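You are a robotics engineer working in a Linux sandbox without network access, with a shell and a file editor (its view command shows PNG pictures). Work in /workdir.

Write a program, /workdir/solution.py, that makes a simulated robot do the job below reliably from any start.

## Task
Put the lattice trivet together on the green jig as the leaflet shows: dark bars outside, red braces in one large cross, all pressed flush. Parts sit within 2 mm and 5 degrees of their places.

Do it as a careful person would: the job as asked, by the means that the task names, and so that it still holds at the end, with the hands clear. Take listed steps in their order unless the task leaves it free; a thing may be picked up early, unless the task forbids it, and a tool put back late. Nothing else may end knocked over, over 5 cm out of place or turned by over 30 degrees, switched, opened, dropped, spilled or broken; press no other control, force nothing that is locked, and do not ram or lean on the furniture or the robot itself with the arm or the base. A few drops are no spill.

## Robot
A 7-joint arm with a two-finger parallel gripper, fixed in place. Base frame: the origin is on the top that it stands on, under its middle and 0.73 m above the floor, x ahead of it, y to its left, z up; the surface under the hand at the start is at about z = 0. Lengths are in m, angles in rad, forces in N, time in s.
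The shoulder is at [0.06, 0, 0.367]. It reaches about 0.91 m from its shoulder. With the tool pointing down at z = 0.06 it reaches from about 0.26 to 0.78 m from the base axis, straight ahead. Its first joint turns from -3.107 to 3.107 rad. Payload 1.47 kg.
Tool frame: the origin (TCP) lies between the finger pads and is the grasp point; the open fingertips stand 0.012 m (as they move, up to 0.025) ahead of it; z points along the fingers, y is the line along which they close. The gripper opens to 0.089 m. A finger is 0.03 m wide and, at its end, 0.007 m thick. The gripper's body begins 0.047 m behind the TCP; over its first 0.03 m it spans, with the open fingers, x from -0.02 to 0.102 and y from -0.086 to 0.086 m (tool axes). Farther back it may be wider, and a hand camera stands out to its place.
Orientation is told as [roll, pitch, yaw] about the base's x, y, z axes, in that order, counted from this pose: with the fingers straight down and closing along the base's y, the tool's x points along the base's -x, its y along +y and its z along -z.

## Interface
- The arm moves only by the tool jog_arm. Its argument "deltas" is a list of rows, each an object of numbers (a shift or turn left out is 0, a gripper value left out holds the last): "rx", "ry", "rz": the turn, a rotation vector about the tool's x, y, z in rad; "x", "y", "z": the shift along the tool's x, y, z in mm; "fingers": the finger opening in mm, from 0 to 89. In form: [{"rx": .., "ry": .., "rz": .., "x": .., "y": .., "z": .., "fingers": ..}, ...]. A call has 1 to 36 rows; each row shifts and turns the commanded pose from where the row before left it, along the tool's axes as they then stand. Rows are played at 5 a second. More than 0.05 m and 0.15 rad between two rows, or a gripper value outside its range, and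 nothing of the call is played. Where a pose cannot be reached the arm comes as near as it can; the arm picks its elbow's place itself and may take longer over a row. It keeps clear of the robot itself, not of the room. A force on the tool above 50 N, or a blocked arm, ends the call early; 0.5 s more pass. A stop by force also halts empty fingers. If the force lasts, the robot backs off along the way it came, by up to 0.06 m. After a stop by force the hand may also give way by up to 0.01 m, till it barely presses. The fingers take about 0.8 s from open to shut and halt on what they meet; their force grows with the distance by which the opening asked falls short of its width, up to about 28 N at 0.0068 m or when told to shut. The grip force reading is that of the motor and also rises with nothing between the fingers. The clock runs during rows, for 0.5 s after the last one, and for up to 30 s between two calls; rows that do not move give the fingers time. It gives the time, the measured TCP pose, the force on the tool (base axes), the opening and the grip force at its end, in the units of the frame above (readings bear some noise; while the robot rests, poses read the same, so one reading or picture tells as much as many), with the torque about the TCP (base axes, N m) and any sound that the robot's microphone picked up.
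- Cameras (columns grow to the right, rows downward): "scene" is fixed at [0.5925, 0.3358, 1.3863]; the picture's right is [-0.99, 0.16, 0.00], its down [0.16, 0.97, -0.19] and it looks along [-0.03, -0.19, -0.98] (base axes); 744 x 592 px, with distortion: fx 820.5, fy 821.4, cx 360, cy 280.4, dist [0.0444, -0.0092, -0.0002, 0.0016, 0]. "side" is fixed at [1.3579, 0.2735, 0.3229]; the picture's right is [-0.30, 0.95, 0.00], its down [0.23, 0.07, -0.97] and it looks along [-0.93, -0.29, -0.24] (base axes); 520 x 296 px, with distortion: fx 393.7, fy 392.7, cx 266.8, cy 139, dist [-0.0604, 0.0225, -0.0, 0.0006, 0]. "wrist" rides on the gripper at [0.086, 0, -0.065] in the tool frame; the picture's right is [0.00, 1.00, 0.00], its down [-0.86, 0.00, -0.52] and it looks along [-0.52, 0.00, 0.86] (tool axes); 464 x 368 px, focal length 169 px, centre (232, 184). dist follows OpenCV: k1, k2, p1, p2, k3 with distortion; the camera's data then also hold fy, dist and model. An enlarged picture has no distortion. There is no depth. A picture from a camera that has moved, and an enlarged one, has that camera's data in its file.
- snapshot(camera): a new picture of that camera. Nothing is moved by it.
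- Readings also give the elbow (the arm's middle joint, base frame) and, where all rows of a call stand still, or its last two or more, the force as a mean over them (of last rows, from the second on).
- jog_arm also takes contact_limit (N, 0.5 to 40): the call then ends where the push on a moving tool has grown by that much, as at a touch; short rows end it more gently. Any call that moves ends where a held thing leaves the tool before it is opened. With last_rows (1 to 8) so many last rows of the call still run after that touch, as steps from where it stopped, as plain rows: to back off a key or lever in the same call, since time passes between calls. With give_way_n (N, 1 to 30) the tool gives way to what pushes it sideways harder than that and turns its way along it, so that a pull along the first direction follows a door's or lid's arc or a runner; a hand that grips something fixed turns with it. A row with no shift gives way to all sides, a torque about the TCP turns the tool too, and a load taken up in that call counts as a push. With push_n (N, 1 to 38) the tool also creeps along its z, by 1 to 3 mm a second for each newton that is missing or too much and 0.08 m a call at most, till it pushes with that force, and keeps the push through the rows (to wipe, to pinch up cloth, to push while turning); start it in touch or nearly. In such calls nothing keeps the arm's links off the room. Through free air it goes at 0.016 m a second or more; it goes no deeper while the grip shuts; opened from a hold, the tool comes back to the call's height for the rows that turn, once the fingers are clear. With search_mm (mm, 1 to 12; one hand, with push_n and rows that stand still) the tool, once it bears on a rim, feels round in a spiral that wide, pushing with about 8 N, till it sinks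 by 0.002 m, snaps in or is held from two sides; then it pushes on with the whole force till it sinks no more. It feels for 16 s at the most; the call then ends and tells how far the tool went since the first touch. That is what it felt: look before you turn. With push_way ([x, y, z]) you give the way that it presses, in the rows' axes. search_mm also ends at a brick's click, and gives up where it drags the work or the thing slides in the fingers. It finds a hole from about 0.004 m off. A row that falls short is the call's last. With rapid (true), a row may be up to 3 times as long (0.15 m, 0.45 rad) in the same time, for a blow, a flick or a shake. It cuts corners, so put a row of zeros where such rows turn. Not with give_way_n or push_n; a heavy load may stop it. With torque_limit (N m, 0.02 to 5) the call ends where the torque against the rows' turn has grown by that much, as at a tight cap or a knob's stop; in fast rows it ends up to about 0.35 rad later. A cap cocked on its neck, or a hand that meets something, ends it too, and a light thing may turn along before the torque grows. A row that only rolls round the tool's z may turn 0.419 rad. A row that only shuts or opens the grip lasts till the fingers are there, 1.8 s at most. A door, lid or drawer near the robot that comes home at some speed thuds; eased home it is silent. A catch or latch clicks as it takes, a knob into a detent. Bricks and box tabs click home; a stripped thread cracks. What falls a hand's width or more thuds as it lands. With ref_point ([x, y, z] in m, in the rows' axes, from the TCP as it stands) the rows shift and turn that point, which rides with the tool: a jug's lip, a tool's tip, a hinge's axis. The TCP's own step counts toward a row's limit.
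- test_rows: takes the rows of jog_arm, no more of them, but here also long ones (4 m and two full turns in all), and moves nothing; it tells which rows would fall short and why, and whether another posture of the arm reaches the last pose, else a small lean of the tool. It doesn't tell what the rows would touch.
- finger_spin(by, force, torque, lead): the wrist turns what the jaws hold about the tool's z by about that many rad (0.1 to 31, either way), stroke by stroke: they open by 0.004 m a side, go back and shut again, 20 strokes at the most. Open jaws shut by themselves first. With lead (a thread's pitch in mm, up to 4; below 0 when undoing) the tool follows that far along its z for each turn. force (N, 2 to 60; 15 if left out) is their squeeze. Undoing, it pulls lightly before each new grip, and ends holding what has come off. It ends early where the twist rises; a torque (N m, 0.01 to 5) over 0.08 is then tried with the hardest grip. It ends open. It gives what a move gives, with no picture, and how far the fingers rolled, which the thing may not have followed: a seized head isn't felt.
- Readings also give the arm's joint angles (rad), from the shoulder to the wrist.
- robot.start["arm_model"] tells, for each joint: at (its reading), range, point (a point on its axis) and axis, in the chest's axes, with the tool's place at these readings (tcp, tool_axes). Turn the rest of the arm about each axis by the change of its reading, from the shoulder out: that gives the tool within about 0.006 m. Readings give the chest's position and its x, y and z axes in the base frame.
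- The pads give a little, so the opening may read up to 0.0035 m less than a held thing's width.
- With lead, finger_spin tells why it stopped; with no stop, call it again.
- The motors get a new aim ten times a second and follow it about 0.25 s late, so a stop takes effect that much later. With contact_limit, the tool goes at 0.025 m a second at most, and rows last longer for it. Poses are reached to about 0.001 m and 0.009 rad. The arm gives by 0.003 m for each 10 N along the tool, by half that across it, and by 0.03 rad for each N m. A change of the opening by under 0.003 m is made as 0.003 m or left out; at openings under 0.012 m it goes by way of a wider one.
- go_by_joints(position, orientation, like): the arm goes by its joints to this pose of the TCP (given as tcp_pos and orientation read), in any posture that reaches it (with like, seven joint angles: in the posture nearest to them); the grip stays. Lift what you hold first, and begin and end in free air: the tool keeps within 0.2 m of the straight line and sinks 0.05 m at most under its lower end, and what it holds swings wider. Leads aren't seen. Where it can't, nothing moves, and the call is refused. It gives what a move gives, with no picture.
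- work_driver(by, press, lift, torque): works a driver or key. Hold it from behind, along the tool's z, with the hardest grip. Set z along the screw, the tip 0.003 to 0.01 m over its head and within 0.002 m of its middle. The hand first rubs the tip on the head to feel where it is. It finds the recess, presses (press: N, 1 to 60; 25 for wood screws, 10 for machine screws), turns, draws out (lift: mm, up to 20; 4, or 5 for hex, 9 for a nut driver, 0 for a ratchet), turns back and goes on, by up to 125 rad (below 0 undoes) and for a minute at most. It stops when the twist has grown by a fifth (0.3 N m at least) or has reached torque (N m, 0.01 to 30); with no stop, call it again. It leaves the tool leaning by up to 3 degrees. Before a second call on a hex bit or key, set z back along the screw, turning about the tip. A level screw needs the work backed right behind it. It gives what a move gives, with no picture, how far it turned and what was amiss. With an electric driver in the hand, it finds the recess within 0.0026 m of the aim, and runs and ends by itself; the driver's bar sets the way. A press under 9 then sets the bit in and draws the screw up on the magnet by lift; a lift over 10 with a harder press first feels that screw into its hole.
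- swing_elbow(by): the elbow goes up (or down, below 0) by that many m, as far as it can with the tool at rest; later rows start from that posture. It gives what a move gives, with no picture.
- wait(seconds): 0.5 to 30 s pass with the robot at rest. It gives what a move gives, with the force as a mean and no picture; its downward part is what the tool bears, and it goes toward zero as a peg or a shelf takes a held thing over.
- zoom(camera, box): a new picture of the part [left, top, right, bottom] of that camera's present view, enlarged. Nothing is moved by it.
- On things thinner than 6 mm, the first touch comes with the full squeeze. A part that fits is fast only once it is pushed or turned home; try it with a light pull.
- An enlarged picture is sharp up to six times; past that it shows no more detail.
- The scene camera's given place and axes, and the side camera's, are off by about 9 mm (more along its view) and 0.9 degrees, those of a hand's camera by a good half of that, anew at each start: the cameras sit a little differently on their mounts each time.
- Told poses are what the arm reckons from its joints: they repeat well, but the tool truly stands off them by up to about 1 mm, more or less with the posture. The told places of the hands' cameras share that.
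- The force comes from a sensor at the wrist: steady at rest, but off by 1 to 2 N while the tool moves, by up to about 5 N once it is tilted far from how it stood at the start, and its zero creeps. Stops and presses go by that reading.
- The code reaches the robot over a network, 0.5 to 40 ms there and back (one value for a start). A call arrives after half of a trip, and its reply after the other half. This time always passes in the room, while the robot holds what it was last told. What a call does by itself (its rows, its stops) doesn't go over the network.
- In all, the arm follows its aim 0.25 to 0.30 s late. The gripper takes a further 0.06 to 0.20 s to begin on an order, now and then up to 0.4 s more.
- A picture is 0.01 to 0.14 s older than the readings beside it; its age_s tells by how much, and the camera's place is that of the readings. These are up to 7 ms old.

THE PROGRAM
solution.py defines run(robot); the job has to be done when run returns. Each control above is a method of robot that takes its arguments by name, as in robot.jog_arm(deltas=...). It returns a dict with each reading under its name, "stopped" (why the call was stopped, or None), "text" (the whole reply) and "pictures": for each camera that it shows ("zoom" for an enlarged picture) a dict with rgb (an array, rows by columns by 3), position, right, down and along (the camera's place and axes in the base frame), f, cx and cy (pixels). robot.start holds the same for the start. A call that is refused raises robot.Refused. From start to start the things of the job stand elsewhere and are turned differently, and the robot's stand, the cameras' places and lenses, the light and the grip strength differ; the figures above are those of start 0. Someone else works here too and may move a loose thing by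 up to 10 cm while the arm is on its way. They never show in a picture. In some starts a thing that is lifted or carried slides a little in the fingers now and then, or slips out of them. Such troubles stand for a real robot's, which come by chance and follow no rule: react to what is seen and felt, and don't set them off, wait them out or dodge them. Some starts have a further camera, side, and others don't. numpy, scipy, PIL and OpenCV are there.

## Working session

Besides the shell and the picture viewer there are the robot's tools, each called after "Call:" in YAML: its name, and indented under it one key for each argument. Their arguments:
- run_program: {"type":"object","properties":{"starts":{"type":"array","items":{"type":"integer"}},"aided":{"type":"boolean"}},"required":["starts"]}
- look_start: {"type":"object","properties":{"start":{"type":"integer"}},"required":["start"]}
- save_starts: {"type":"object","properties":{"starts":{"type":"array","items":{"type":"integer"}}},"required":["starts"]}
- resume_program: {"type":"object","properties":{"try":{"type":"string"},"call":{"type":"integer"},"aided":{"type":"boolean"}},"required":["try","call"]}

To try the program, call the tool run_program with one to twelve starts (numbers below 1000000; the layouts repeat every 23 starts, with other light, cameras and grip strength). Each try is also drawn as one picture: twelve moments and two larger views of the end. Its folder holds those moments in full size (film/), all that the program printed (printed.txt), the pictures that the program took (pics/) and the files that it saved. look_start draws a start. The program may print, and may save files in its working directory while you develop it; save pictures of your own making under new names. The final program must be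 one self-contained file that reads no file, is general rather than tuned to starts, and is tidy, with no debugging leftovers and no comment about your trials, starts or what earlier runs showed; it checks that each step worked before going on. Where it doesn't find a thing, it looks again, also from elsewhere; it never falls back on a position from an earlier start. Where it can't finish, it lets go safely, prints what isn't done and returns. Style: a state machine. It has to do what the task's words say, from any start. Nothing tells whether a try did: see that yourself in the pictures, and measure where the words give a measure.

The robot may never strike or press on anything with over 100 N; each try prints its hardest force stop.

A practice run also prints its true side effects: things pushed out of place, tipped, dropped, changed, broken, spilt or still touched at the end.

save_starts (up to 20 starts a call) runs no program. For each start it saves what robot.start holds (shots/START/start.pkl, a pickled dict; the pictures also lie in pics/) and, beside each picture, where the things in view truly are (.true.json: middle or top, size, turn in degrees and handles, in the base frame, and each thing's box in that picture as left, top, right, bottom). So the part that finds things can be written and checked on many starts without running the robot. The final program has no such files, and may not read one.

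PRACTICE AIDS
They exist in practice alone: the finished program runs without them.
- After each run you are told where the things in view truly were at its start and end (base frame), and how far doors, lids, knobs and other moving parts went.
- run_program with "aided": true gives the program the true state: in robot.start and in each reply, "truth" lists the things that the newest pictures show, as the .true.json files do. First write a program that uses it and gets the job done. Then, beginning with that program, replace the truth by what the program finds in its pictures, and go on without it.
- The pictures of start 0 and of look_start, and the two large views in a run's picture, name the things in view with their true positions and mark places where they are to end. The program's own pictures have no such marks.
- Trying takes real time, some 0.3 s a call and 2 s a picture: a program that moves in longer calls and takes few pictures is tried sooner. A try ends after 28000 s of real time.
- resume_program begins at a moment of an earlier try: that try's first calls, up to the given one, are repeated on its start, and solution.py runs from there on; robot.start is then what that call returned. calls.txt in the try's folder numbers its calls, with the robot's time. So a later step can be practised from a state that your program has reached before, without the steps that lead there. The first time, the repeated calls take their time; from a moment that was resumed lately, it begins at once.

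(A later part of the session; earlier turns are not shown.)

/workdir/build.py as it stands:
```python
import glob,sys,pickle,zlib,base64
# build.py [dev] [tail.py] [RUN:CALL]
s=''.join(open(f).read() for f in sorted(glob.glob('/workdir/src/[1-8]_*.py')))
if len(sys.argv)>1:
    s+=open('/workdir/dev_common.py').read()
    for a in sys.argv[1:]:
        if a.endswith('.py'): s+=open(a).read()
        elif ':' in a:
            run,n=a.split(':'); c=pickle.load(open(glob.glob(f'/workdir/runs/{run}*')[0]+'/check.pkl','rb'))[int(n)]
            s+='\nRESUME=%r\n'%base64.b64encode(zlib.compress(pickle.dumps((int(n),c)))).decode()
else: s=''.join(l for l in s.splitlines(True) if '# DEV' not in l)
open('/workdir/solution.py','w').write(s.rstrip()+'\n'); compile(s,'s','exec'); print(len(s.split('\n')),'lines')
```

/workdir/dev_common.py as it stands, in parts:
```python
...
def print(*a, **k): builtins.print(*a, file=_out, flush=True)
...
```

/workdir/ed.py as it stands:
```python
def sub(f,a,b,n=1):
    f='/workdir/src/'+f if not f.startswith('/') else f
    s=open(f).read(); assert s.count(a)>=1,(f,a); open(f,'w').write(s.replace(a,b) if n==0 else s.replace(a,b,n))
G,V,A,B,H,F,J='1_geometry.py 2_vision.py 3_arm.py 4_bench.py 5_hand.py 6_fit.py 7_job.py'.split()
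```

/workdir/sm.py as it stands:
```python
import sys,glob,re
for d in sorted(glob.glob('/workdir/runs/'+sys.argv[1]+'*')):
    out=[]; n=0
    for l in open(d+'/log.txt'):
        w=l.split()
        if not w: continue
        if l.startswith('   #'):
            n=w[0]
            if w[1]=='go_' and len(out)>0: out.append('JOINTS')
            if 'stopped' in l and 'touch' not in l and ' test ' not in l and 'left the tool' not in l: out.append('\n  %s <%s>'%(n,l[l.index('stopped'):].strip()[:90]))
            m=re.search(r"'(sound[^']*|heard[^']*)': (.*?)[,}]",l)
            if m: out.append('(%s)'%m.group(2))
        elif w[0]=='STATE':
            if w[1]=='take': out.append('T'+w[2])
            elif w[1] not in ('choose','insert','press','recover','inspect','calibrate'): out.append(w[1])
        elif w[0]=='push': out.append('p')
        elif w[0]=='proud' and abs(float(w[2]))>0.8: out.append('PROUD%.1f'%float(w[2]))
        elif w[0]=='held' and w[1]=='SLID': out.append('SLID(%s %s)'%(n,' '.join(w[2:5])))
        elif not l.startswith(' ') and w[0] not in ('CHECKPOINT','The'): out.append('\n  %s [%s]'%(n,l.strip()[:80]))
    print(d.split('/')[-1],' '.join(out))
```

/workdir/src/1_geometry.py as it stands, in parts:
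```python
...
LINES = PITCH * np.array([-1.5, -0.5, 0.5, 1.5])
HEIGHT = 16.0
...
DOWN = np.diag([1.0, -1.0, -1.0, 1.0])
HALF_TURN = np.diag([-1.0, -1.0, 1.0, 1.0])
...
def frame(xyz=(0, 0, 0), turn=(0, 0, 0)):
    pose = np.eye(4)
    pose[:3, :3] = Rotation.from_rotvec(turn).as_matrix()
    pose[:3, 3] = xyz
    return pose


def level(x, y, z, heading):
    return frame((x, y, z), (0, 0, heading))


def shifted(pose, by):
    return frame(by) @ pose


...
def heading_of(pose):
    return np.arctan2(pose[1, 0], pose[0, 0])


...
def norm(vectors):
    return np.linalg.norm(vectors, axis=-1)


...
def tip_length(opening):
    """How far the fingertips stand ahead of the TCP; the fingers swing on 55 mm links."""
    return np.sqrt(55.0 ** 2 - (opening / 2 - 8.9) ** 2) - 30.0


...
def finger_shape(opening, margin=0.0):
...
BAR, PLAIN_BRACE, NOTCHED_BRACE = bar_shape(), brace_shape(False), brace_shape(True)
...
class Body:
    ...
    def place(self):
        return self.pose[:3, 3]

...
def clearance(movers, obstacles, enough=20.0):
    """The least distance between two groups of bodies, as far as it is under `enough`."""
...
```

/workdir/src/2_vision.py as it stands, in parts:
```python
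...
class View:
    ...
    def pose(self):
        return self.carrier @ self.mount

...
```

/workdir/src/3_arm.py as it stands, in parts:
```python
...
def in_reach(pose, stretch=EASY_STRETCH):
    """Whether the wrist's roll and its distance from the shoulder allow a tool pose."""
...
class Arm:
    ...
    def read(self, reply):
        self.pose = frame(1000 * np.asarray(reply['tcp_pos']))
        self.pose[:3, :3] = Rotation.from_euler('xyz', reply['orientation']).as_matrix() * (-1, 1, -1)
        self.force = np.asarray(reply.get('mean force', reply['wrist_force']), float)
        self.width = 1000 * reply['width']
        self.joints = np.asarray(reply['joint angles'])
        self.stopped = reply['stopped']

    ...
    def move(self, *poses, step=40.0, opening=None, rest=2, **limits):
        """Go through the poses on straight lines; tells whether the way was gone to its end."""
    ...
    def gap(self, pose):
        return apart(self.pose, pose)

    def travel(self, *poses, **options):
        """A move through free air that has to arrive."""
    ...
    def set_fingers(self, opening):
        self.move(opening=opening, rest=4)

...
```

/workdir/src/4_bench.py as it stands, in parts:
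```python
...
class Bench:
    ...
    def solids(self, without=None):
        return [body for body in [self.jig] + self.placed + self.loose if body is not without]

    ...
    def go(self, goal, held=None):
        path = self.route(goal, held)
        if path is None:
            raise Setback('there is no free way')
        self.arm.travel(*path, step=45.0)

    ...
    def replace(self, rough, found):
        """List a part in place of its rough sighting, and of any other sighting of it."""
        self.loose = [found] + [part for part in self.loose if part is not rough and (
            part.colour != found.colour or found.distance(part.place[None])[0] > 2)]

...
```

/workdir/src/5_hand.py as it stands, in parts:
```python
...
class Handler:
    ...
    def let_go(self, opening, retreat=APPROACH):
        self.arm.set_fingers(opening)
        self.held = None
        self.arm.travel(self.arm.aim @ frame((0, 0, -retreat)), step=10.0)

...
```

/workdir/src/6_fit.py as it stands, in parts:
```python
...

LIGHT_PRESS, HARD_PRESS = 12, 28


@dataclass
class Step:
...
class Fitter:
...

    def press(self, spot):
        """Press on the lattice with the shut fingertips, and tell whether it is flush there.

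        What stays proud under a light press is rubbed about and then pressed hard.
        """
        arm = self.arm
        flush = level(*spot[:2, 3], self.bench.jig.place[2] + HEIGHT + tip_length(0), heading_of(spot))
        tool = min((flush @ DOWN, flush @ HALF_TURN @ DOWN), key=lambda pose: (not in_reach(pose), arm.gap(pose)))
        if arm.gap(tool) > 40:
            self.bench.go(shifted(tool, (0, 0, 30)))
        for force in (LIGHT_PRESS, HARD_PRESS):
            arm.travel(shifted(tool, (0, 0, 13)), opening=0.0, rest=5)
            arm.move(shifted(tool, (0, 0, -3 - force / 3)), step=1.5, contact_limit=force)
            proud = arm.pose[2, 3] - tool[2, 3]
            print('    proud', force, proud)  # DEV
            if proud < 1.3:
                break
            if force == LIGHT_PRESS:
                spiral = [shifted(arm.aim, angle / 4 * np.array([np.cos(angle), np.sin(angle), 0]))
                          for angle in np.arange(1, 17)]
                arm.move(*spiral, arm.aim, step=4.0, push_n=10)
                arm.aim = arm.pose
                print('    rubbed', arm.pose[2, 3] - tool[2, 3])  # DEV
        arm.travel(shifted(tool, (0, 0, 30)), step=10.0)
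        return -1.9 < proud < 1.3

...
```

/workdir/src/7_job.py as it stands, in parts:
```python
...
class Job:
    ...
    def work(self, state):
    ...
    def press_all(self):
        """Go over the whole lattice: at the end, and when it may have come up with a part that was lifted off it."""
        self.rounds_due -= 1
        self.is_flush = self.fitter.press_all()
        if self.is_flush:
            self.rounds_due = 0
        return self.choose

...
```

View /workdir/pics/a.png

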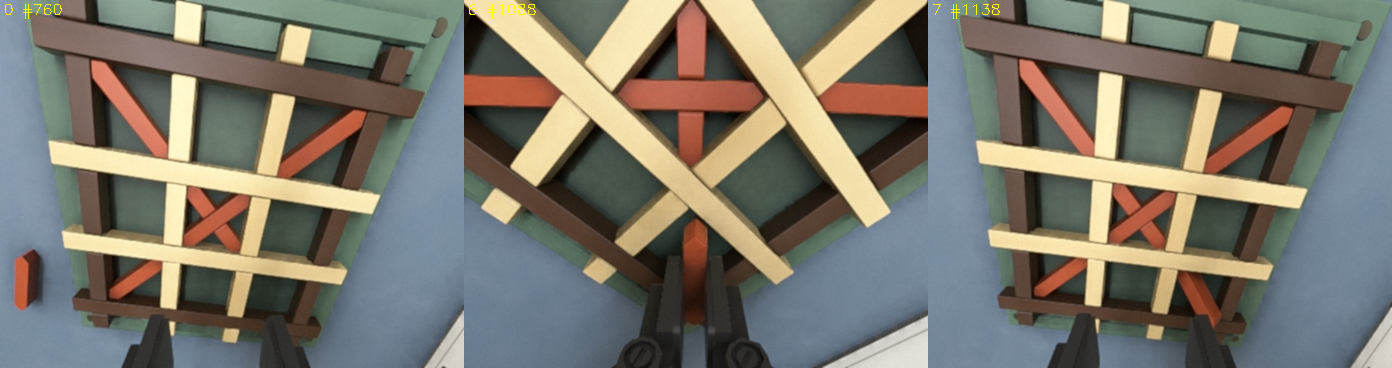

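```bash
cd /workdir && python3 - <<'EOF'
from ed import *
s=open('src/6_fit.py').read()
s=s[:s.index('    def press(self, spot):')]+'''    def flush_pose(self, spot):
        """The tool's pose with the shut fingertips resting on the finished lattice, along a spot's x."""
        flush = level(*spot[:2, 3], self.bench.jig.place[2] + HEIGHT + tip_length(0), heading_of(spot))
        return min((flush @ DOWN, flush @ HALF_TURN @ DOWN), key=lambda pose: (not in_reach(pose), self.arm.gap(pose)))

    def press(self, spot):
        """Press on the lattice with the shut fingertips, harder if need be; tells whether it is flush there."""
        arm, tool = self.arm, self.flush_pose(spot)
        if arm.gap(tool) > 40:
            self.bench.go(shifted(tool, (0, 0, 30)))
        for force in (12, 28):
            arm.travel(shifted(tool, (0, 0, 13)), opening=0.0, rest=5)
            arm.move(shifted(tool, (0, 0, -3 - force / 3)), step=1.5, contact_limit=force)
            proud = arm.pose[2, 3] - tool[2, 3]
            print('    proud', force, proud)  # DEV
            if proud < 1.3:
                break
        arm.travel(shifted(tool, (0, 0, 30)), step=10.0)
        return -1.9 < proud < 1.3

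    def press_all(self):
        """Press on the ends of the bars and on the braces that are in; tells whether all is flush."""
        spots = []
        for part in self.bench.placed:
            for along in (LINES[0], LINES[-1]) if part.shape is BAR else (0,):
                spot = part.pose @ frame((along, 0, 0))
                if all(norm((spot - other)[:3, 3]) > 10 for other in spots):
                    spots.append(spot)
        return all(map(self.press, spots))

    def square_up(self):
        """Pinch each bar where it should lie: that draws a lattice that rides on the jig's teeth over its slots."""
        arm, bench, opening = self.arm, self.bench, 32
        for part in bench.placed:
            tool = shifted(self.flush_pose(part.pose), (0, 0, -5))
            if part.shape is BAR and clearance([Body(finger_shape(opening), tool)], bench.solids(), 3) > 2:
                bench.go(shifted(tool, (0, 0, 25)))
                arm.set_fingers(opening)
                if arm.move(tool, step=2.0, contact_limit=4):
                    arm.move(opening=0.0, rest=1)
                self.handler.let_go(opening)
'''
s=s.replace('''LIGHT_PRESS, HARD_PRESS = 12, 28


''','')
open('src/6_fit.py','w').write(s)
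sub(J,'''        self.rounds_due -= 1
''','''        self.rounds_due -= 1
        if not self.is_flush:
            self.fitter.square_up()
''')
EOF
cat > tail_mend.py <<'EOF'
def main(job, state):
    job.rounds_due = 3
    job.work(job.survey)
EOF
python3 build.py dev tail_mend.py 023_start57:755
```

```text
1963 lines
```

Call:
resume_program:
  try: "023_start57"
  call: 755

```text
start 57: the program ran to its end; ended at 1544 s after 241 calls; force stops 0; side effects: none; picture: runs/027_start57/film.png
truly, at the start (base frame, m): 
truly, at the end (base frame, m): 
placed 14 real 726 cpu 4 calls 996 pics 12 t 1543
```

```bash
cd /workdir && grep -E "proud|rubbed|STATE|lattice|Setback" runs/027_start57/log.txt | awk '{ if ($1=="proud") printf "%s:%.1f ", $2, $3; else if ($1=="rubbed") printf "rub%.1f ", $2; else print $0}' | head -40; awk '/STATE press_all/{n++} n==2' runs/027_start57/log.txt | head -32 | cut -c1-150
```

```text
STATE survey 13
STATE choose 13
STATE press_all 13
12:0.9 12:5.9 28:5.7 STATE choose 13
STATE press_all 13
12:-0.1 12:-0.1 12:-0.1 12:-0.1 12:-0.1 12:-0.2 12:-0.2 12:-0.0 12:0.1 12:-0.1 12:-0.1 12:-0.1 12:-0.1 12:-0.1 12:0.1 12:0.2 STATE choose 13
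STATE inspect 13
STATE choose 13
STATE take 13
STATE insert 13
    lattice 0.8 [-0.701  0.235  0.281] [0.031 0.108 0.212]
STATE press 13
12:-0.0 STATE choose 14
STATE press_all 14
12:-0.0 12:0.1 12:-0.0 12:-0.1 12:-0.0 12:-0.2 12:-0.1 12:-0.2 12:-0.0 12:-0.2 12:-0.0 12:-0.1 12:-0.1 12:-0.1 12:-0.0 12:0.1 12:-0.3 STATE choose 14
STATE finish 14
STATE press_all 13
   #776 jog n5  [498.3 130.9  72. ] F [0.7, 0.7, 1.0] w 0.0 M [-0.1, 0.13, -0.01] q [-0.2  0.5  0.5  2.3 -0.5  0.5  0.7] t 1144.9  {'mean force': [1.2
   #777 jog n4  [498.3 130.9  72. ] F [0.6, 0.5, 1.0] w 32.0 M [-0.07, 0.11, 0.0] q [-0.2  0.5  0.5  2.3 -0.5  0.5  0.7] t 1146.6  {'mean force': [0.7
   #778 jog n15 {'contact_limit': 4} [497.9 131.4  47.2] F [0.9, 0.9, 1.1] w 32.0 M [-0.12, 0.16, 0.0] q [-0.2  0.6  0.4  2.2 -0.6  0.4  0.7] t 1150.2
   #779 jog n1  [497.8 131.4  47. ] F [1.1, 1.1, 0.9] w 12.0 M [-0.15, 0.17, -0.01] q [-0.2  0.6  0.4  2.2 -0.6  0.4  0.7] t 1151.4  {'mean force': [0
   #780 jog n4  [497.8 131.4  47. ] F [0.9, 1.0, 1.0] w 32.0 M [-0.13, 0.15, 0.0] q [-0.2  0.6  0.4  2.2 -0.6  0.4  0.7] t 1153.0  {'mean force': [0.9
   #781 jog n6  [498.5 130.8  80.7] F [0.9, 0.9, 1.0] w 32.0 M [-0.12, 0.16, 0.0] q [-0.2  0.5  0.5  2.3 -0.5  0.5  0.6] t 1154.7  {'mean force': [0.8
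   #783 jog n8  [497.8 -25.4  72.3] F [1.4, 0.7, 1.2] w 32.0 M [-0.1, 0.21, 0.0] q [-0.5  0.5  0.4  2.3 -0.5  0.4  0.3] t 1156.9  {'mean force': [1.16
   #784 jog n4  [497.7 -25.3  72.3] F [1.2, 0.6, 1.4] w 32.0 M [-0.09, 0.2, 0.0] q [-0.5  0.5  0.4  2.3 -0.5  0.4  0.3] t 1158.3  {'mean force': [1.31
   #785 jog n15 {'contact_limit': 4} [497.7 -25.   47.3] F [0.7, 0.4, 0.8] w 32.0 M [-0.06, 0.12, 0.01] q [-0.5  0.6  0.4  2.3 -0.6  0.4  0.4] t 1161.
   #786 jog n1  [497.7 -25.   47.2] F [0.6, 0.1, 0.8] w 12.0 M [-0.04, 0.12, 0.01] q [-0.5  0.6  0.4  2.3 -0.6  0.4  0.4] t 1163.0  {'mean force': [0.
   #787 jog n4  [497.7 -25.   47.2] F [0.7, 0.4, 1.1] w 32.0 M [-0.06, 0.12, 0.01] q [-0.5  0.6  0.4  2.3 -0.6  0.4  0.4] t 1164.8  {'mean force': [0.
   #788 jog n6  [497.5 -24.7  81.4] F [0.7, 0.0, 1.1] w 32.0 M [0.0, 0.13, 0.01] q [-0.6  0.5  0.5  2.3 -0.5  0.4  0.3] t 1166.6  {'mean force': [0.61
   #790 jog n16  [419.8  53.   73. ] F [1.0, 0.2, 1.0] w 32.0 M [-0.03, 0.16, 0.0] q [-0.7  0.4  0.7  2.6 -0.8  0.4 -0.8] t 1170.4  {'mean force': [0.
   #791 jog n4  [419.7  52.9  72.9] F [0.8, 0.1, 1.0] w 32.0 M [-0.01, 0.14, 0.0] q [-0.7  0.4  0.7  2.6 -0.8  0.4 -0.8] t 1171.8  {'mean force': [0.8
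   #792 jog n15 {'contact_limit': 4} [421.8  52.7  46.4] F [0.8, 0.4, 1.2] w 32.0 M [-0.05, 0.13, 0.01] q [-0.7  0.5  0.6  2.5 -1.   0.3 -0.7] t 1175.
   #793 jog n1  [421.7  52.7  46.3] F [0.8, 0.3, 1.2] w 12.0 M [-0.06, 0.19, 0.06] q [-0.7  0.5  0.6  2.5 -1.   0.3 -0.7] t 1176.5  {'mean force': [0.
   #794 jog n4  [421.7  52.7  46.2] F [1.0, 0.3, 1.1] w 32.4 M [-0.04, 0.17, 0.01] q [-0.7  0.5  0.6  2.5 -1.   0.3 -0.7] t 1178.3  {'mean force': [0.
   #795 jog n6  [421.3  53.3  80.7] F [1.0, 0.5, 1.2] w 32.4 M [-0.07, 0.17, 0.0] q [-0.8  0.4  0.8  2.6 -0.8  0.4 -0.8] t 1180.0  {'mean force': [0.8
   #797 jog n7  [577.4  52.6  71.7] F [1.3, 0.8, 1.1] w 32.4 M [-0.12, 0.21, 0.0] q [-0.6  0.8  0.7  2.  -0.8  0.7 -0.9] t 1182.0  {'mean force': [1.4
   #798 jog n4  [577.2  52.7  71.7] F [1.2, 0.7, 1.2] w 32.4 M [-0.11, 0.2, 0.0] q [-0.6  0.8  0.7  2.  -0.8  0.7 -0.9] t 1183.4  {'mean force': [1.2,
   #799 jog n15 {'contact_limit': 4} [577.1  53.3  47.2] F [1.1, 0.4, 1.7] w 32.4 M [-0.06, 0.17, 0.01] q [-0.5  0.8  0.7  2.  -0.8  0.6 -0.9] t 1187.
   #800 jog n1  [577.1  53.3  47.2] F [1.4, 0.5, 1.5] w 12.0 M [-0.07, 0.18, 0.03] q [-0.5  0.8  0.7  2.  -0.8  0.6 -0.9] t 1188.4  {'mean force': [1.
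   #801 jog n4  [577.1  53.3  47.1] F [0.9, 0.2, 1.5] w 32.0 M [-0.03, 0.16, 0.01] q [-0.5  0.8  0.7  2.  -0.8  0.6 -0.9] t 1190.1  {'mean force': [1.
   #802 jog n6  [577.   53.5  81.1] F [1.2, 0.3, 1.3] w 32.0 M [-0.05, 0.2, 0.0] q [-0.6  0.7  0.7  2.  -0.8  0.7 -1. ] t 1191.9  {'mean force': [1.16
   #804 jog n16  [577.6 131.6  82.7] F [0.9, 0.1, 1.6] w 32.0 M [-0.01, 0.16, 0.0] q [-0.2  0.7  0.4  2.  -0.5  0.6  0.6] t 1195.7  {'mean force': [0.
   #805 jog n6  [577.3 130.5  66.2] F [0.7, -0.1, 1.1] w 0.0 M [0.01, 0.12, -0.01] q [-0.2  0.7  0.4  1.9 -0.5  0.6  0.6] t 1197.5  {'mean force': [0.
   #806 jog n16 {'contact_limit': 12} [578.2 130.8  52.1] F [0.6, 0.6, 1.6] w 0.0 M [-0.11, 0.15, 0.01] q [-0.1  0.7  0.4  1.9 -0.5  0.6  0.6] t 1201.
    proud 12 -0.10068625352798932
   #807 jog n6  [578.4 130.6  82.1] F [0.8, 0.7, 1.3] w 0.0 M [-0.11, 0.15, -0.01] q [-0.2  0.7  0.4  2.  -0.4  0.6  0.6] t 1202.9  {'mean force': [0.
   #809 jog n7  [422.  131.4  82.8] F [1.2, 0.5, 1.2] w 0.0 M [-0.09, 0.21, 0.0] q [-0.2  0.3  0.5  2.5 -0.4  0.3  0.7] t 1204.9  {'mean force': [0.99
   #810 jog n6  [421.6 131.   65.8] F [1.1, 0.6, 1.5] w 0.0 M [-0.09, 0.18, 0.01] q [-0.1  0.4  0.4  2.5 -0.5  0.3  0.7] t 1206.7  {'mean force': [0.9
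```

```bash
cd /workdir && python3 build.py dev tail_drop2.py
```

```text
1984 lines
```

Call:
run_program:
  starts: [52,55,56,57,50,48,51,53,54,46]

```text
start 52: the program ran to its end; ended at 1697 s after 1056 calls; force stops 0; side effects: none; picture: runs/028_start52/film.png
truly, at the start (base frame, m): 
truly, at the end (base frame, m): dark lattice bar middle [0.549, -0.088, 0.02], turned -45.0 degrees; dark lattice bar middle [0.439, -0.088, 0.02], turned -135.0 degrees; pale lattice bar middle [0.476, -0.161, 0.02], turned 135.0 degrees; pale lattice bar middle [0.476, -0.125, 0.02], turned 45.0 degrees; pale lattice bar middle [0.512, -0.124, 0.02], turned -45.0 degrees; pale lattice bar middle [0.512, -0.161, 0.02], turned 45.0 degrees; dark lattice bar middle [0.439, -0.198, 0.02], turned -45.0 degrees; dark lattice bar middle [0.549, -0.198, 0.02], turned 45.0 degrees; corner brace middle [0.421, -0.144, 0.02], turned 0.0 degrees; corner brace middle [0.494, -0.216, 0.02], turned -90.0 degrees; corner brace middle [0.494, -0.07, 0.02], turned -91.0 degrees; corner brace middle [0.568, -0.143, 0.02], turned 0.0 degrees; notched centre brace middle [0.494, -0.143, 0.02], turned 1.0 degrees; notched centre brace middle [0.494, -0.143, 0.02], turned -90.0 degrees; leaflet middle [0.726, 0.077, 0.133], turned -42.0 degrees
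placed 14 real 2724 cpu 89 calls 1056 pics 245 t 1696

start 55: the program ran to its end; ended at 1629 s after 1041 calls; force stops 0; side effects: none; picture: runs/028_start55/film.png
truly, at the start (base frame, m): 
truly, at the end (base frame, m): dark lattice bar middle [0.3, -0.337, 0.02], turned 135.0 degrees; dark lattice bar middle [0.3, -0.226, 0.02], turned 45.0 degrees; pale lattice bar middle [0.337, -0.3, 0.02], turned 135.0 degrees; pale lattice bar middle [0.337, -0.263, 0.02], turned -135.0 degrees; pale lattice bar middle [0.374, -0.263, 0.02], turned -45.0 degrees; pale lattice bar middle [0.374, -0.3, 0.02], turned -135.0 degrees; dark lattice bar middle [0.411, -0.226, 0.02], turned -45.0 degrees; dark lattice bar middle [0.411, -0.337, 0.02], turned -135.0 degrees; corner brace middle [0.429, -0.282, 0.02], turned 0.0 degrees; corner brace middle [0.355, -0.208, 0.02], turned 91.0 degrees; corner brace middle [0.355, -0.355, 0.02], turned -90.0 degrees; corner brace middle [0.282, -0.282, 0.02], turned 0.0 degrees; notched centre brace middle [0.355, -0.281, 0.02], turned 0.0 degrees; notched centre brace middle [0.355, -0.281, 0.02], turned 90.0 degrees; leaflet middle [0.108, -0.489, 0.133], turned 137.0 degrees
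placed 14 real 2407 cpu 81 calls 1041 pics 243 t 1628

start 56: the program ran to its end; ended at 2129 s after 1311 calls; force stops 0; side effects: none; picture: runs/028_start56/film.png
truly, at the start (base frame, m): 
truly, at the end (base frame, m): dark lattice bar middle [0.4, -0.376, 0.02], turned 180.0 degrees; dark lattice bar middle [0.322, -0.298, 0.02], turned -90.0 degrees; pale lattice bar middle [0.4, -0.324, 0.02], turned 180.0 degrees; pale lattice bar middle [0.374, -0.298, 0.02], turned -90.0 degrees; pale lattice bar middle [0.4, -0.272, 0.02], turned 0.0 degrees; pale lattice bar middle [0.426, -0.298, 0.02], turned -90.0 degrees; dark lattice bar middle [0.4, -0.22, 0.02], turned 180.0 degrees; dark lattice bar middle [0.478, -0.298, 0.02], turned -90.0 degrees; corner brace middle [0.453, -0.246, 0.02], turned -134.0 degrees; corner brace middle [0.348, -0.247, 0.02], turned -45.0 degrees; corner brace middle [0.453, -0.35, 0.02], turned -45.0 degrees; corner brace middle [0.348, -0.35, 0.02], turned 45.0 degrees; notched centre brace middle [0.401, -0.299, 0.02], turned -135.0 degrees; notched centre brace middle [0.401, -0.298, 0.02], turned 135.0 degrees; leaflet middle [0.394, -0.621, 0.133], turned 176.0 degrees
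placed 14 real 3046 cpu 96 calls 1311 pics 270 t 2129

start 57: the program ran to its end; ended at 1968 s after 1226 calls; force stops 0; side effects: none; picture: runs/028_start57/film.png
truly, at the start (base frame, m): 
truly, at the end (base frame, m): dark lattice bar middle [0.5, -0.026, 0.02], turned 180.0 degrees; dark lattice bar middle [0.422, 0.052, 0.02], turned -90.0 degrees; pale lattice bar middle [0.5, 0.026, 0.02], turned 0.0 degrees; pale lattice bar middle [0.474, 0.052, 0.02], turned -90.0 degrees; pale lattice bar middle [0.5, 0.078, 0.02], turned 0.0 degrees; pale lattice bar middle [0.526, 0.052, 0.02], turned -90.0 degrees; dark lattice bar middle [0.5, 0.13, 0.02], turned 180.0 degrees; dark lattice bar middle [0.578, 0.052, 0.02], turned -90.0 degrees; corner brace middle [0.553, 0.0, 0.02], turned 135.0 degrees; corner brace middle [0.553, 0.104, 0.02], turned 46.0 degrees; corner brace middle [0.448, 0.104, 0.02], turned 135.0 degrees; corner brace middle [0.449, 0.0, 0.02], turned -134.0 degrees; notched centre brace middle [0.501, 0.052, 0.02], turned -135.0 degrees; notched centre brace middle [0.501, 0.052, 0.02], turned -45.0 degrees; leaflet middle [0.446, -0.276, 0.133], turned -176.0 degrees
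placed 14 real 2833 cpu 92 calls 1226 pics 251 t 1968

start 50: the program ran to its end; ended at 989 s after 13749 calls; force stops 0; side effects: none; picture: runs/028_start50/film.png
truly, at the start (base frame, m): 
truly, at the end (base frame, m): 
placed 5 real 10772 cpu 282 calls 13749 pics 143 t 988

start 48: the program ran to its end; ended at 2247 s after 1449 calls; force stops 0; side effects: none; picture: runs/028_start48/film.png
truly, at the start (base frame, m): 
truly, at the end (base frame, m): dark lattice bar middle [0.51, -0.198, 0.02], turned -45.0 degrees; dark lattice bar middle [0.509, -0.087, 0.02], turned 45.0 degrees; pale lattice bar middle [0.583, -0.124, 0.02], turned 135.0 degrees; pale lattice bar middle [0.547, -0.124, 0.02], turned -135.0 degrees; pale lattice bar middle [0.546, -0.161, 0.02], turned 135.0 degrees; pale lattice bar middle [0.583, -0.161, 0.02], turned -135.0 degrees; dark lattice bar middle [0.62, -0.088, 0.02], turned 135.0 degrees; dark lattice bar middle [0.62, -0.198, 0.02], turned -135.0 degrees; corner brace middle [0.565, -0.216, 0.02], turned 90.0 degrees; corner brace middle [0.638, -0.143, 0.02], turned 180.0 degrees; corner brace middle [0.565, -0.069, 0.02], turned -90.0 degrees; corner brace middle [0.491, -0.143, 0.02], turned 179.0 degrees; notched centre brace middle [0.565, -0.143, 0.02], turned 0.0 degrees; notched centre brace middle [0.565, -0.143, 0.02], turned -90.0 degrees; leaflet middle [0.824, 0.05, 0.133], turned -51.0 degrees
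placed 14 real 3248 cpu 136 calls 1449 pics 332 t 2247

start 51: the program ran to its end; ended at 1868 s after 1172 calls; force stops 0; side effects: none; picture: runs/028_start51/film.png
truly, at the start (base frame, m): 
truly, at the end (base frame, m): dark lattice bar middle [0.376, -0.4, 0.02], turned -90.0 degrees; dark lattice bar middle [0.298, -0.322, 0.02], turned 0.0 degrees; pale lattice bar middle [0.272, -0.4, 0.02], turned 90.0 degrees; pale lattice bar middle [0.299, -0.374, 0.02], turned 0.0 degrees; pale lattice bar middle [0.324, -0.4, 0.02], turned -90.0 degrees; pale lattice bar middle [0.299, -0.426, 0.02], turned 0.0 degrees; dark lattice bar middle [0.22, -0.4, 0.02], turned -90.0 degrees; dark lattice bar middle [0.299, -0.478, 0.02], turned -180.0 degrees; corner brace middle [0.247, -0.349, 0.02], turned -45.0 degrees; corner brace middle [0.247, -0.452, 0.02], turned 45.0 degrees; corner brace middle [0.351, -0.348, 0.02], turned -135.0 degrees; corner brace middle [0.351, -0.452, 0.02], turned -45.0 degrees; notched centre brace middle [0.299, -0.4, 0.02], turned 135.0 degrees; notched centre brace middle [0.299, -0.4, 0.02], turned -135.0 degrees; leaflet middle [0.608, -0.521, 0.133], turned -88.0 degrees
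placed 14 real 2721 cpu 105 calls 1172 pics 263 t 1867

start 53: the program ran to its end; ended at 1996 s after 1305 calls; force stops 0; side effects: none; picture: runs/028_start53/film.png
truly, at the start (base frame, m): 
truly, at the end (base frame, m): 
placed 14 real 2872 cpu 107 calls 1305 pics 279 t 1995

start 54: the program ran to its end; ended at 1879 s after 1204 calls; force stops 0; side effects: none; picture: runs/028_start54/film.png
truly, at the start (base frame, m): 
truly, at the end (base frame, m): dark lattice bar middle [0.5, 0.08, 0.02], turned 0.0 degrees; dark lattice bar middle [0.422, 0.002, 0.02], turned -90.0 degrees; pale lattice bar middle [0.5, 0.028, 0.02], turned -180.0 degrees; pale lattice bar middle [0.475, 0.002, 0.02], turned 90.0 degrees; pale lattice bar middle [0.5, -0.024, 0.02], turned -180.0 degrees; pale lattice bar middle [0.526, 0.002, 0.02], turned -90.0 degrees; dark lattice bar middle [0.5, -0.076, 0.02], turned 0.0 degrees; dark lattice bar middle [0.578, 0.002, 0.02], turned -90.0 degrees; corner brace middle [0.553, -0.05, 0.02], turned 135.0 degrees; corner brace middle [0.553, 0.054, 0.02], turned -135.0 degrees; corner brace middle [0.449, -0.05, 0.02], turned -135.0 degrees; corner brace middle [0.449, 0.054, 0.02], turned 135.0 degrees; notched centre brace middle [0.501, 0.002, 0.02], turned -134.0 degrees; notched centre brace middle [0.501, 0.002, 0.02], turned 135.0 degrees; leaflet middle [0.459, -0.327, 0.133], turned -178.0 degrees
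placed 14 real 3013 cpu 89 calls 1204 pics 246 t 1878

start 46: the program ran to its end; ended at 592 s after 532 calls; force stops 0; side effects: none; picture: runs/028_start46/film.png
truly, at the start (base frame, m): 
truly, at the end (base frame, m): 
placed 5 real 1118 cpu 33 calls 532 pics 123 t 591
```

```bash
cd /workdir && python3 sm.py 028
```

```text
028_start46 survey T0 p p p T1 
  #93 [Setback: the part has slipped out of the fingers.] rescue T1 set_down press_all JOINTS roll_over T1 set_down roll_over JOINTS T1 p p T2 T3 T4 search T5 SLID(#329 far 0.54 0.87) set_down 
  #339 [Setback: the place on the bench is not free.] 
  #341 [Setback: the arm cannot change its posture (it found no way there; nothing moved] 
  #344 [Setback: the arm cannot change its posture (it found no way there; nothing moved] 
  #347 [Setback: the arm cannot change its posture (it found no way there; nothing moved] 
  #350 [Setback: the arm cannot change its posture (it found no way there; nothing moved] 
  #353 [Setback: the arm cannot change its posture (it found no way there; nothing moved] 
  #356 [Setback: the arm cannot change its posture (it found no way there; nothing moved] 
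  #359 [Setback: the arm cannot change its posture (it found no way there; nothing moved] 
  #362 [Setback: the arm cannot change its posture (it found no way there; nothing moved] 
  #365 [Setback: the arm cannot change its posture (it found no way there; nothing moved] 
  #368 [Setback: the arm cannot change its posture (it found no way there; nothing moved] 
  #371 [Setback: the arm cannot change its posture (it found no way there; nothing moved] 
  #374 [Setback: the arm cannot change its posture (it found no way there; nothing moved] 
  #377 [Setback: the arm cannot change its posture (it found no way there; nothing moved] 
  #380 [Setback: the arm cannot change its posture (it found no way there; nothing moved] 
  #383 [Setback: the arm cannot change its posture (it found no way there; nothing moved] 
  #386 [Setback: the arm cannot change its posture (it found no way there; nothing moved] 
  #389 [Setback: the arm cannot change its posture (it found no way there; nothing moved] 
  #392 [Setback: the arm cannot change its posture (it found no way there; nothing moved] 
  #395 [Setback: the arm cannot change its posture (it found no way there; nothing moved] 
  #398 [Setback: the arm cannot change its posture (it found no way there; nothing moved] 
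  #401 [Setback: the arm cannot change its posture (it found no way there; nothing moved] 
  #404 [Setback: the arm cannot change its posture (it found no way there; nothing moved] 
  #407 [Setback: the arm cannot change its posture (it found no way there; nothing moved] 
  #410 [Setback: the arm cannot change its posture (it found no way there; nothing moved] 
  #413 [Setback: the arm cannot change its posture (it found no way there; nothing moved] 
  #416 [Setback: the arm cannot change its posture (it found no way there; nothing moved] 
  #419 [Setback: the arm cannot change its posture (it found no way there; nothing moved] 
  #422 [Setback: the arm cannot change its posture (it found no way there; nothing moved] 
  #425 [Setback: the arm cannot change its posture (it found no way there; nothing moved] 
  #428 [Setback: the arm cannot change its posture (it found no way there; nothing moved] 
  #431 [Setback: the arm cannot change its posture (it found no way there; nothing moved] 
  #434 [Setback: the arm cannot change its posture (it found no way there; nothing moved] 
  #437 [Setback: the arm cannot change its posture (it found no way there; nothing moved] 
  #440 [Setback: the arm cannot change its posture (it found no way there; nothing moved] 
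  #443 [Setback: the arm cannot change its posture (it found no way there; nothing moved] 
  #446 [Setback: the arm cannot change its posture (it found no way there; nothing moved] 
  #449 [Setback: the arm cannot change its posture (it found no way there; nothing moved] 
  #452 [Setback: the arm cannot change its posture (it found no way there; nothing moved] 
  #455 [Setback: the arm cannot change its posture (it found no way there; nothing moved] 
  #458 [Setback: the arm cannot change its posture (it found no way there; nothing moved] 
  #461 [Setback: the arm cannot change its posture (it found no way there; nothing moved] 
  #464 [Setback: the arm cannot change its posture (it found no way there; nothing moved] 
  #467 [Setback: the arm cannot change its posture (it found no way there; nothing moved] 
  #470 [Setback: the arm cannot change its posture (it found no way there; nothing moved] 
  #473 [Setback: the arm cannot change its posture (it found no way there; nothing moved] 
  #476 [Setback: the arm cannot change its posture (it found no way there; nothing moved] 
  #479 [Setback: the arm cannot change its posture (it found no way there; nothing moved] 
  #482 [Setback: the arm cannot change its posture (it found no way there; nothing moved] 
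  #485 [Setback: the arm cannot change its posture (it found no way there; nothing moved] 
  #488 [Setback: the arm cannot change its posture (it found no way there; nothing moved] 
  #491 [Setback: the arm cannot change its posture (it found no way there; nothing moved] 
  #494 [Setback: the arm cannot change its posture (it found no way there; nothing moved] 
  #497 [Setback: the arm cannot change its posture (it found no way there; nothing moved] 
  #500 [Setback: the arm cannot change its posture (it found no way there; nothing moved] 
  #503 [Setback: the arm cannot change its posture (it found no way there; nothing moved] 
  #506 [Setback: the arm cannot change its posture (it found no way there; nothing moved] 
  #509 [Setback: the arm cannot change its posture (it found no way there; nothing moved] 
  #512 [Setback: the arm cannot change its posture (it found no way there; nothing moved] 
  #515 [Setback: the arm cannot change its posture (it found no way there; nothing moved] 
  #518 [Setback: the arm cannot change its posture (it found no way there; nothing moved] 
  #521 [Setback: the arm cannot change its posture (it found no way there; nothing moved] 
  #521 [Not done: upper dark bar, upper light bar, upper light bar, lower middle brace, ] 
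  #532 [placed 5 real 1118 cpu 33 calls 532 pics 123 t 591]
028_start48 survey T0 
  #45 [Setback: the part is not where it was.] survey T0 p p T1 set_down JOINTS T1 T2 p T3 T4 T5 make_room set_down 
  #269 [Setback: the part has slipped out of the fingers.] survey T5 make_room find_again survey T5 make_room find_again survey JOINTS T5 T6 SLID(#344 0.08 0.97 29.82) set_down T6 roll_over T7 set_down roll_over T7 p T8 
  #462 [INJECT 15 17] 
  #462 [Setback: injected.] rescue T9 set_down T9 
  #525 [INJECT 8 16] 
  #525 [Setback: injected.] rescue T9 set_down press_all roll_over JOINTS T9 T10 T11 
  #705 [INJECT 7 24] 
  #705 [Setback: injected.] rescue T11 
  #731 [Setback: the fingers met something on their way down.] rescue T11 
  #757 [Setback: the arm did not arrive (stopped in row 4: the held thing left the tool;] set_down 
  #759 [Setback: the part has slipped out of the fingers.] rescue T11 
  #785 [Setback: the part has slipped out of the fingers.] rescue T11 
  #812 [Setback: the fingers did not close on the part.] rescue T11 
  #838 [Setback: the fingers met something on their way down.] JOINTS rescue T11 set_down press_all T11 T12 
  #977 [INJECT 13 19] 
  #977 [Setback: injected.] rescue T12 
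  #1004 [Setback: the fingers did not close on the part.] JOINTS rescue T12 set_down press_all roll_over T12 set_down roll_over T12 roll_over T13 set_down roll_over JOINTS T13 
  #1219 [INJECT 12 15] 
  #1219 [Setback: injected.] rescue T13 set_down press_all T13 press_all finish 
  #1448 [placed 14 real 3248 cpu 136 calls 1449 pics 332 t 2247]
028_start50 survey T0 
  #50 [Setback: the part has slipped out of the fingers.] rescue T0 set_down JOINTS press_all JOINTS T0 T1 set_down T1 T2 set_down 
  #212 [Setback: the part has slipped out of the fingers.] rescue T2 set_down press_all T2 T3 set_down SLID(#318 0.78 0.93 6.69) T3 T4 T5 set_down 
  #810 [Setback: there is no free place on the bench.] set_down 
  #1202 [Setback: there is no free place on the bench.] set_down 
  #1594 [Setback: there is no free place on the bench.] set_down 
  #1986 [Setback: there is no free place on the bench.] set_down 
  #2378 [Setback: there is no free place on the bench.] set_down 
  #2770 [Setback: there is no free place on the bench.] set_down 
  #3162 [Setback: there is no free place on the bench.] set_down 
  #3554 [Setback: there is no free place on the bench.] set_down 
  #3946 [Setback: there is no free place on the bench.] set_down 
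  #4338 [Setback: there is no free place on the bench.] set_down 
  #4730 [Setback: there is no free place on the bench.] set_down 
  #5122 [Setback: there is no free place on the bench.] set_down 
  #5514 [Setback: there is no free place on the bench.] set_down 
  #5906 [Setback: there is no free place on the bench.] set_down 
  #6298 [Setback: there is no free place on the bench.] set_down 
  #6690 [Setback: there is no free place on the bench.] set_down 
  #7082 [Setback: there is no free place on the bench.] set_down 
  #7474 [Setback: there is no free place on the bench.] set_down 
  #7866 [Setback: there is no free place on the bench.] set_down 
  #8258 [Setback: there is no free place on the bench.] set_down 
  #8650 [Setback: there is no free place on the bench.] set_down 
  #9042 [Setback: there is no free place on the bench.] set_down 
  #9434 [Setback: there is no free place on the bench.] set_down 
  #9826 [Setback: there is no free place on the bench.] set_down 
  #10218 [Setback: there is no free place on the bench.] set_down 
  #10610 [Setback: there is no free place on the bench.] set_down 
  #11002 [Setback: there is no free place on the bench.] set_down 
  #11394 [Setback: there is no free place on the bench.] set_down 
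  #11786 [Setback: there is no free place on the bench.] set_down 
  #12178 [Setback: there is no free place on the bench.] set_down 
  #12570 [Setback: there is no free place on the bench.] set_down 
  #12962 [Setback: there is no free place on the bench.] set_down 
  #13354 [Setback: there is no free place on the bench.] set_down 
  #13354 [Not done: upper dark bar, upper light bar, upper light bar, lower middle brace, ] 
  #13749 [placed 5 real 10772 cpu 282 calls 13749 pics 143 t 988]
028_start51 survey T0 T1 T2 p T3 T4 p rescue T5 set_down press_all T5 T6 T7 T8 T9 
  #408 [Setback: the fingers did not close on the part.] survey T9 
  #431 [Setback: the fingers did not close on the part.] survey roll_over T9 make_room T9 make_room find_again survey roll_over T9 make_room find_again survey roll_over T9 set_down roll_over JOINTS T9 
  #525 [INJECT 18 21] 
  #525 [Setback: injected.] rescue T10 
  #562 [INJECT 18 25] 
  #562 [Setback: injected.] rescue T10 set_down press_all T10 set_down T10 T11 
  #709 [INJECT 27 31] 
  #709 [Setback: injected.] rescue T11 
  #735 [Setback: the fingers met something on their way down.] rescue T11 set_down press_all PROUD6.0 PROUD6.1 press_all T11 p p T12 T13 
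  #942 [INJECT 10 20] 
  #942 [Setback: injected.] rescue T13 set_down press_all T13 p press_all finish 
  #1171 [placed 14 real 2721 cpu 105 calls 1172 pics 263 t 1867]
028_start52 survey T0 p p p T1 
  #89 [Setback: the part is not where it was.] survey rescue T1 set_down press_all T1 T2 p T3 
  #238 <stopped in row 7: the arm was blocked (arm near the robot's body); the commanded pose is n> 
  #238 [Setback: the arm did not arrive (stopped in row 7: the arm was blocked (arm near] survey T3 p T4 T5 set_down T5 p T6 T7 p JOINTS T8 T9 set_down T9 
  #469 [INJECT 15 20] 
  #469 [Setback: injected.] rescue T9 set_down press_all T9 T10 
  #604 [INJECT 18 21] 
  #604 [Setback: injected.] rescue T11 T12 
  #662 [INJECT 19 27] 
  #662 [Setback: injected.] rescue T12 set_down JOINTS press_all T12 T13 
  #814 [INJECT 29 36] 
  #814 [Setback: injected.] rescue T13 set_down press_all roll_over T13 press_all finish 
  #1055 [placed 14 real 2724 cpu 89 calls 1056 pics 245 t 1696]
028_start53 survey JOINTS rescue T0 set_down JOINTS press_all T0 T1 p p p T2 T3 p T4 T5 p p T6 T7 T8 
  #362 [INJECT 13 19] 
  #362 [Setback: injected.] rescue T8 set_down press_all T8 T9 
  #500 [INJECT 18 22] 
  #500 [Setback: injected.] rescue T9 set_down press_all T9 
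  #605 [Setback: the part is not where it was.] survey T9 T10 
  #649 [INJECT 9 19] 
  #649 [Setback: injected.] rescue T10 set_down press_all T10 T11 
  #784 [INJECT 16 22] 
  #784 [Setback: injected.] rescue T11 set_down press_all T11 T12 
  #928 [INJECT 15 18] 
  #928 [Setback: injected.] rescue T12 
  #955 [Setback: the fingers did not close on the part.] rescue T13 
  #993 [Setback: the fingers did not close on the part.] survey JOINTS roll_over T13 find_again survey roll_over T13 set_down JOINTS roll_over T13 
  #1077 [Setback: the part has slipped out of the fingers.] rescue T13 set_down press_all T13 press_all finish 
  #1304 [placed 14 real 2872 cpu 107 calls 1305 pics 279 t 1995]
028_start54 survey T0 T1 set_down T1 p p p T2 T3 T4 T5 set_down T5 T6 T7 p JOINTS T8 
  #337 [INJECT 5 17] 
  #337 [Setback: injected.] rescue T8 set_down press_all T8 T9 
  #479 [INJECT 29 31] 
  #479 [Setback: injected.] JOINTS rescue T10 
  #519 [INJECT 18 20] 
  #519 [Setback: injected.] rescue T10 set_down press_all T10 T11 
  #654 [INJECT 11 19] 
  #654 [Setback: injected.] rescue T11 set_down press_all T11 T12 
  #798 [INJECT 21 36] 
  #798 [Setback: injected.] rescue T12 set_down press_all T12 set_down T12 roll_over T13 
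  #976 [INJECT 15 23] 
  #976 [Setback: injected.] rescue T13 set_down press_all T13 press_all finish 
  #1203 [placed 14 real 3013 cpu 89 calls 1204 pics 246 t 1878]
028_start55 survey T0 p T1 set_down T1 SLID(#114 0.75 0.92 2.82) T2 T3 
  #180 [Setback: the part has slipped out of the fingers.] survey T3 set_down T3 p p p T4 T5 set_down JOINTS T5 T6 T7 SLID(#348 0.92 0.98 3.88) set_down T7 T8 
  #398 [INJECT 12 17] 
  #398 [Setback: injected.] rescue T8 set_down press_all T8 T9 
  #541 [INJECT 19 31] 
  #541 [Setback: injected.] rescue T9 set_down JOINTS press_all roll_over T9 set_down roll_over JOINTS T9 T10 T11 T12 set_down T12 T13 make_room T13 SLID(#794 0.68 0.82 4.42) set_down T13 
  #812 [Setback: the part has slipped out of the fingers.] rescue T13 set_down press_all T13 press_all finish 
  #1040 [placed 14 real 2407 cpu 81 calls 1041 pics 243 t 1628]
028_start56 survey T0 T1 p p p PROUD3.4 PROUD3.1 
  #106 [Setback: the lower dark bar is not flush.] rescue T1 set_down press_all T1 p T2 T3 set_down T3 p p T4 T5 T6 T7 T8 
  #406 [INJECT 12 18] 
  #406 [Setback: injected.] rescue T8 set_down press_all T8 p T9 
  #546 [INJECT 19 24] 
  #546 [Setback: injected.] rescue T9 SLID(#572 0.92 1.0 2.82) set_down press_all roll_over T9 set_down roll_over T9 T10 
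  #719 [INJECT 15 20] 
  #719 [Setback: injected.] rescue T10 set_down press_all T10 T11 set_down T11 T12 set_down T12 
  #901 [INJECT 15 22] 
  #901 [Setback: injected.] rescue T12 set_down press_all T12 roll_over JOINTS T13 
  #1066 [INJECT 8 22] 
  #1066 [Setback: injected.] rescue T13 set_down press_all roll_over T13 JOINTS press_all finish 
  #1310 [placed 14 real 3046 cpu 96 calls 1311 pics 270 t 2129]
028_start57 survey T0 T1 set_down SLID(#93 0.8 0.91 6.98) T1 T2 set_down T2 T3 T4 T5 set_down T5 T6 p T7 JOINTS T8 T9 
  #386 [INJECT 16 27] 
  #386 [Setback: injected.] rescue T9 set_down press_all roll_over T9 set_down roll_over T9 T10 
  #558 [INJECT 7 14] 
  #558 [Setback: injected.] rescue T10 set_down press_all T10 T11 set_down T11 
  #704 [INJECT 9 18] 
  #704 [Setback: injected.] rescue T11 set_down press_all T11 p p T12 
  #849 [INJECT 12 22] 
  #849 [Setback: injected.] rescue T12 set_down press_all T12 T13 
  #998 [INJECT 21 27] 
  #998 [Setback: injected.] rescue T13 set_down press_all T13 press_all finish 
  #1225 [placed 14 real 2833 cpu 92 calls 1226 pics 251 t 1968]
```

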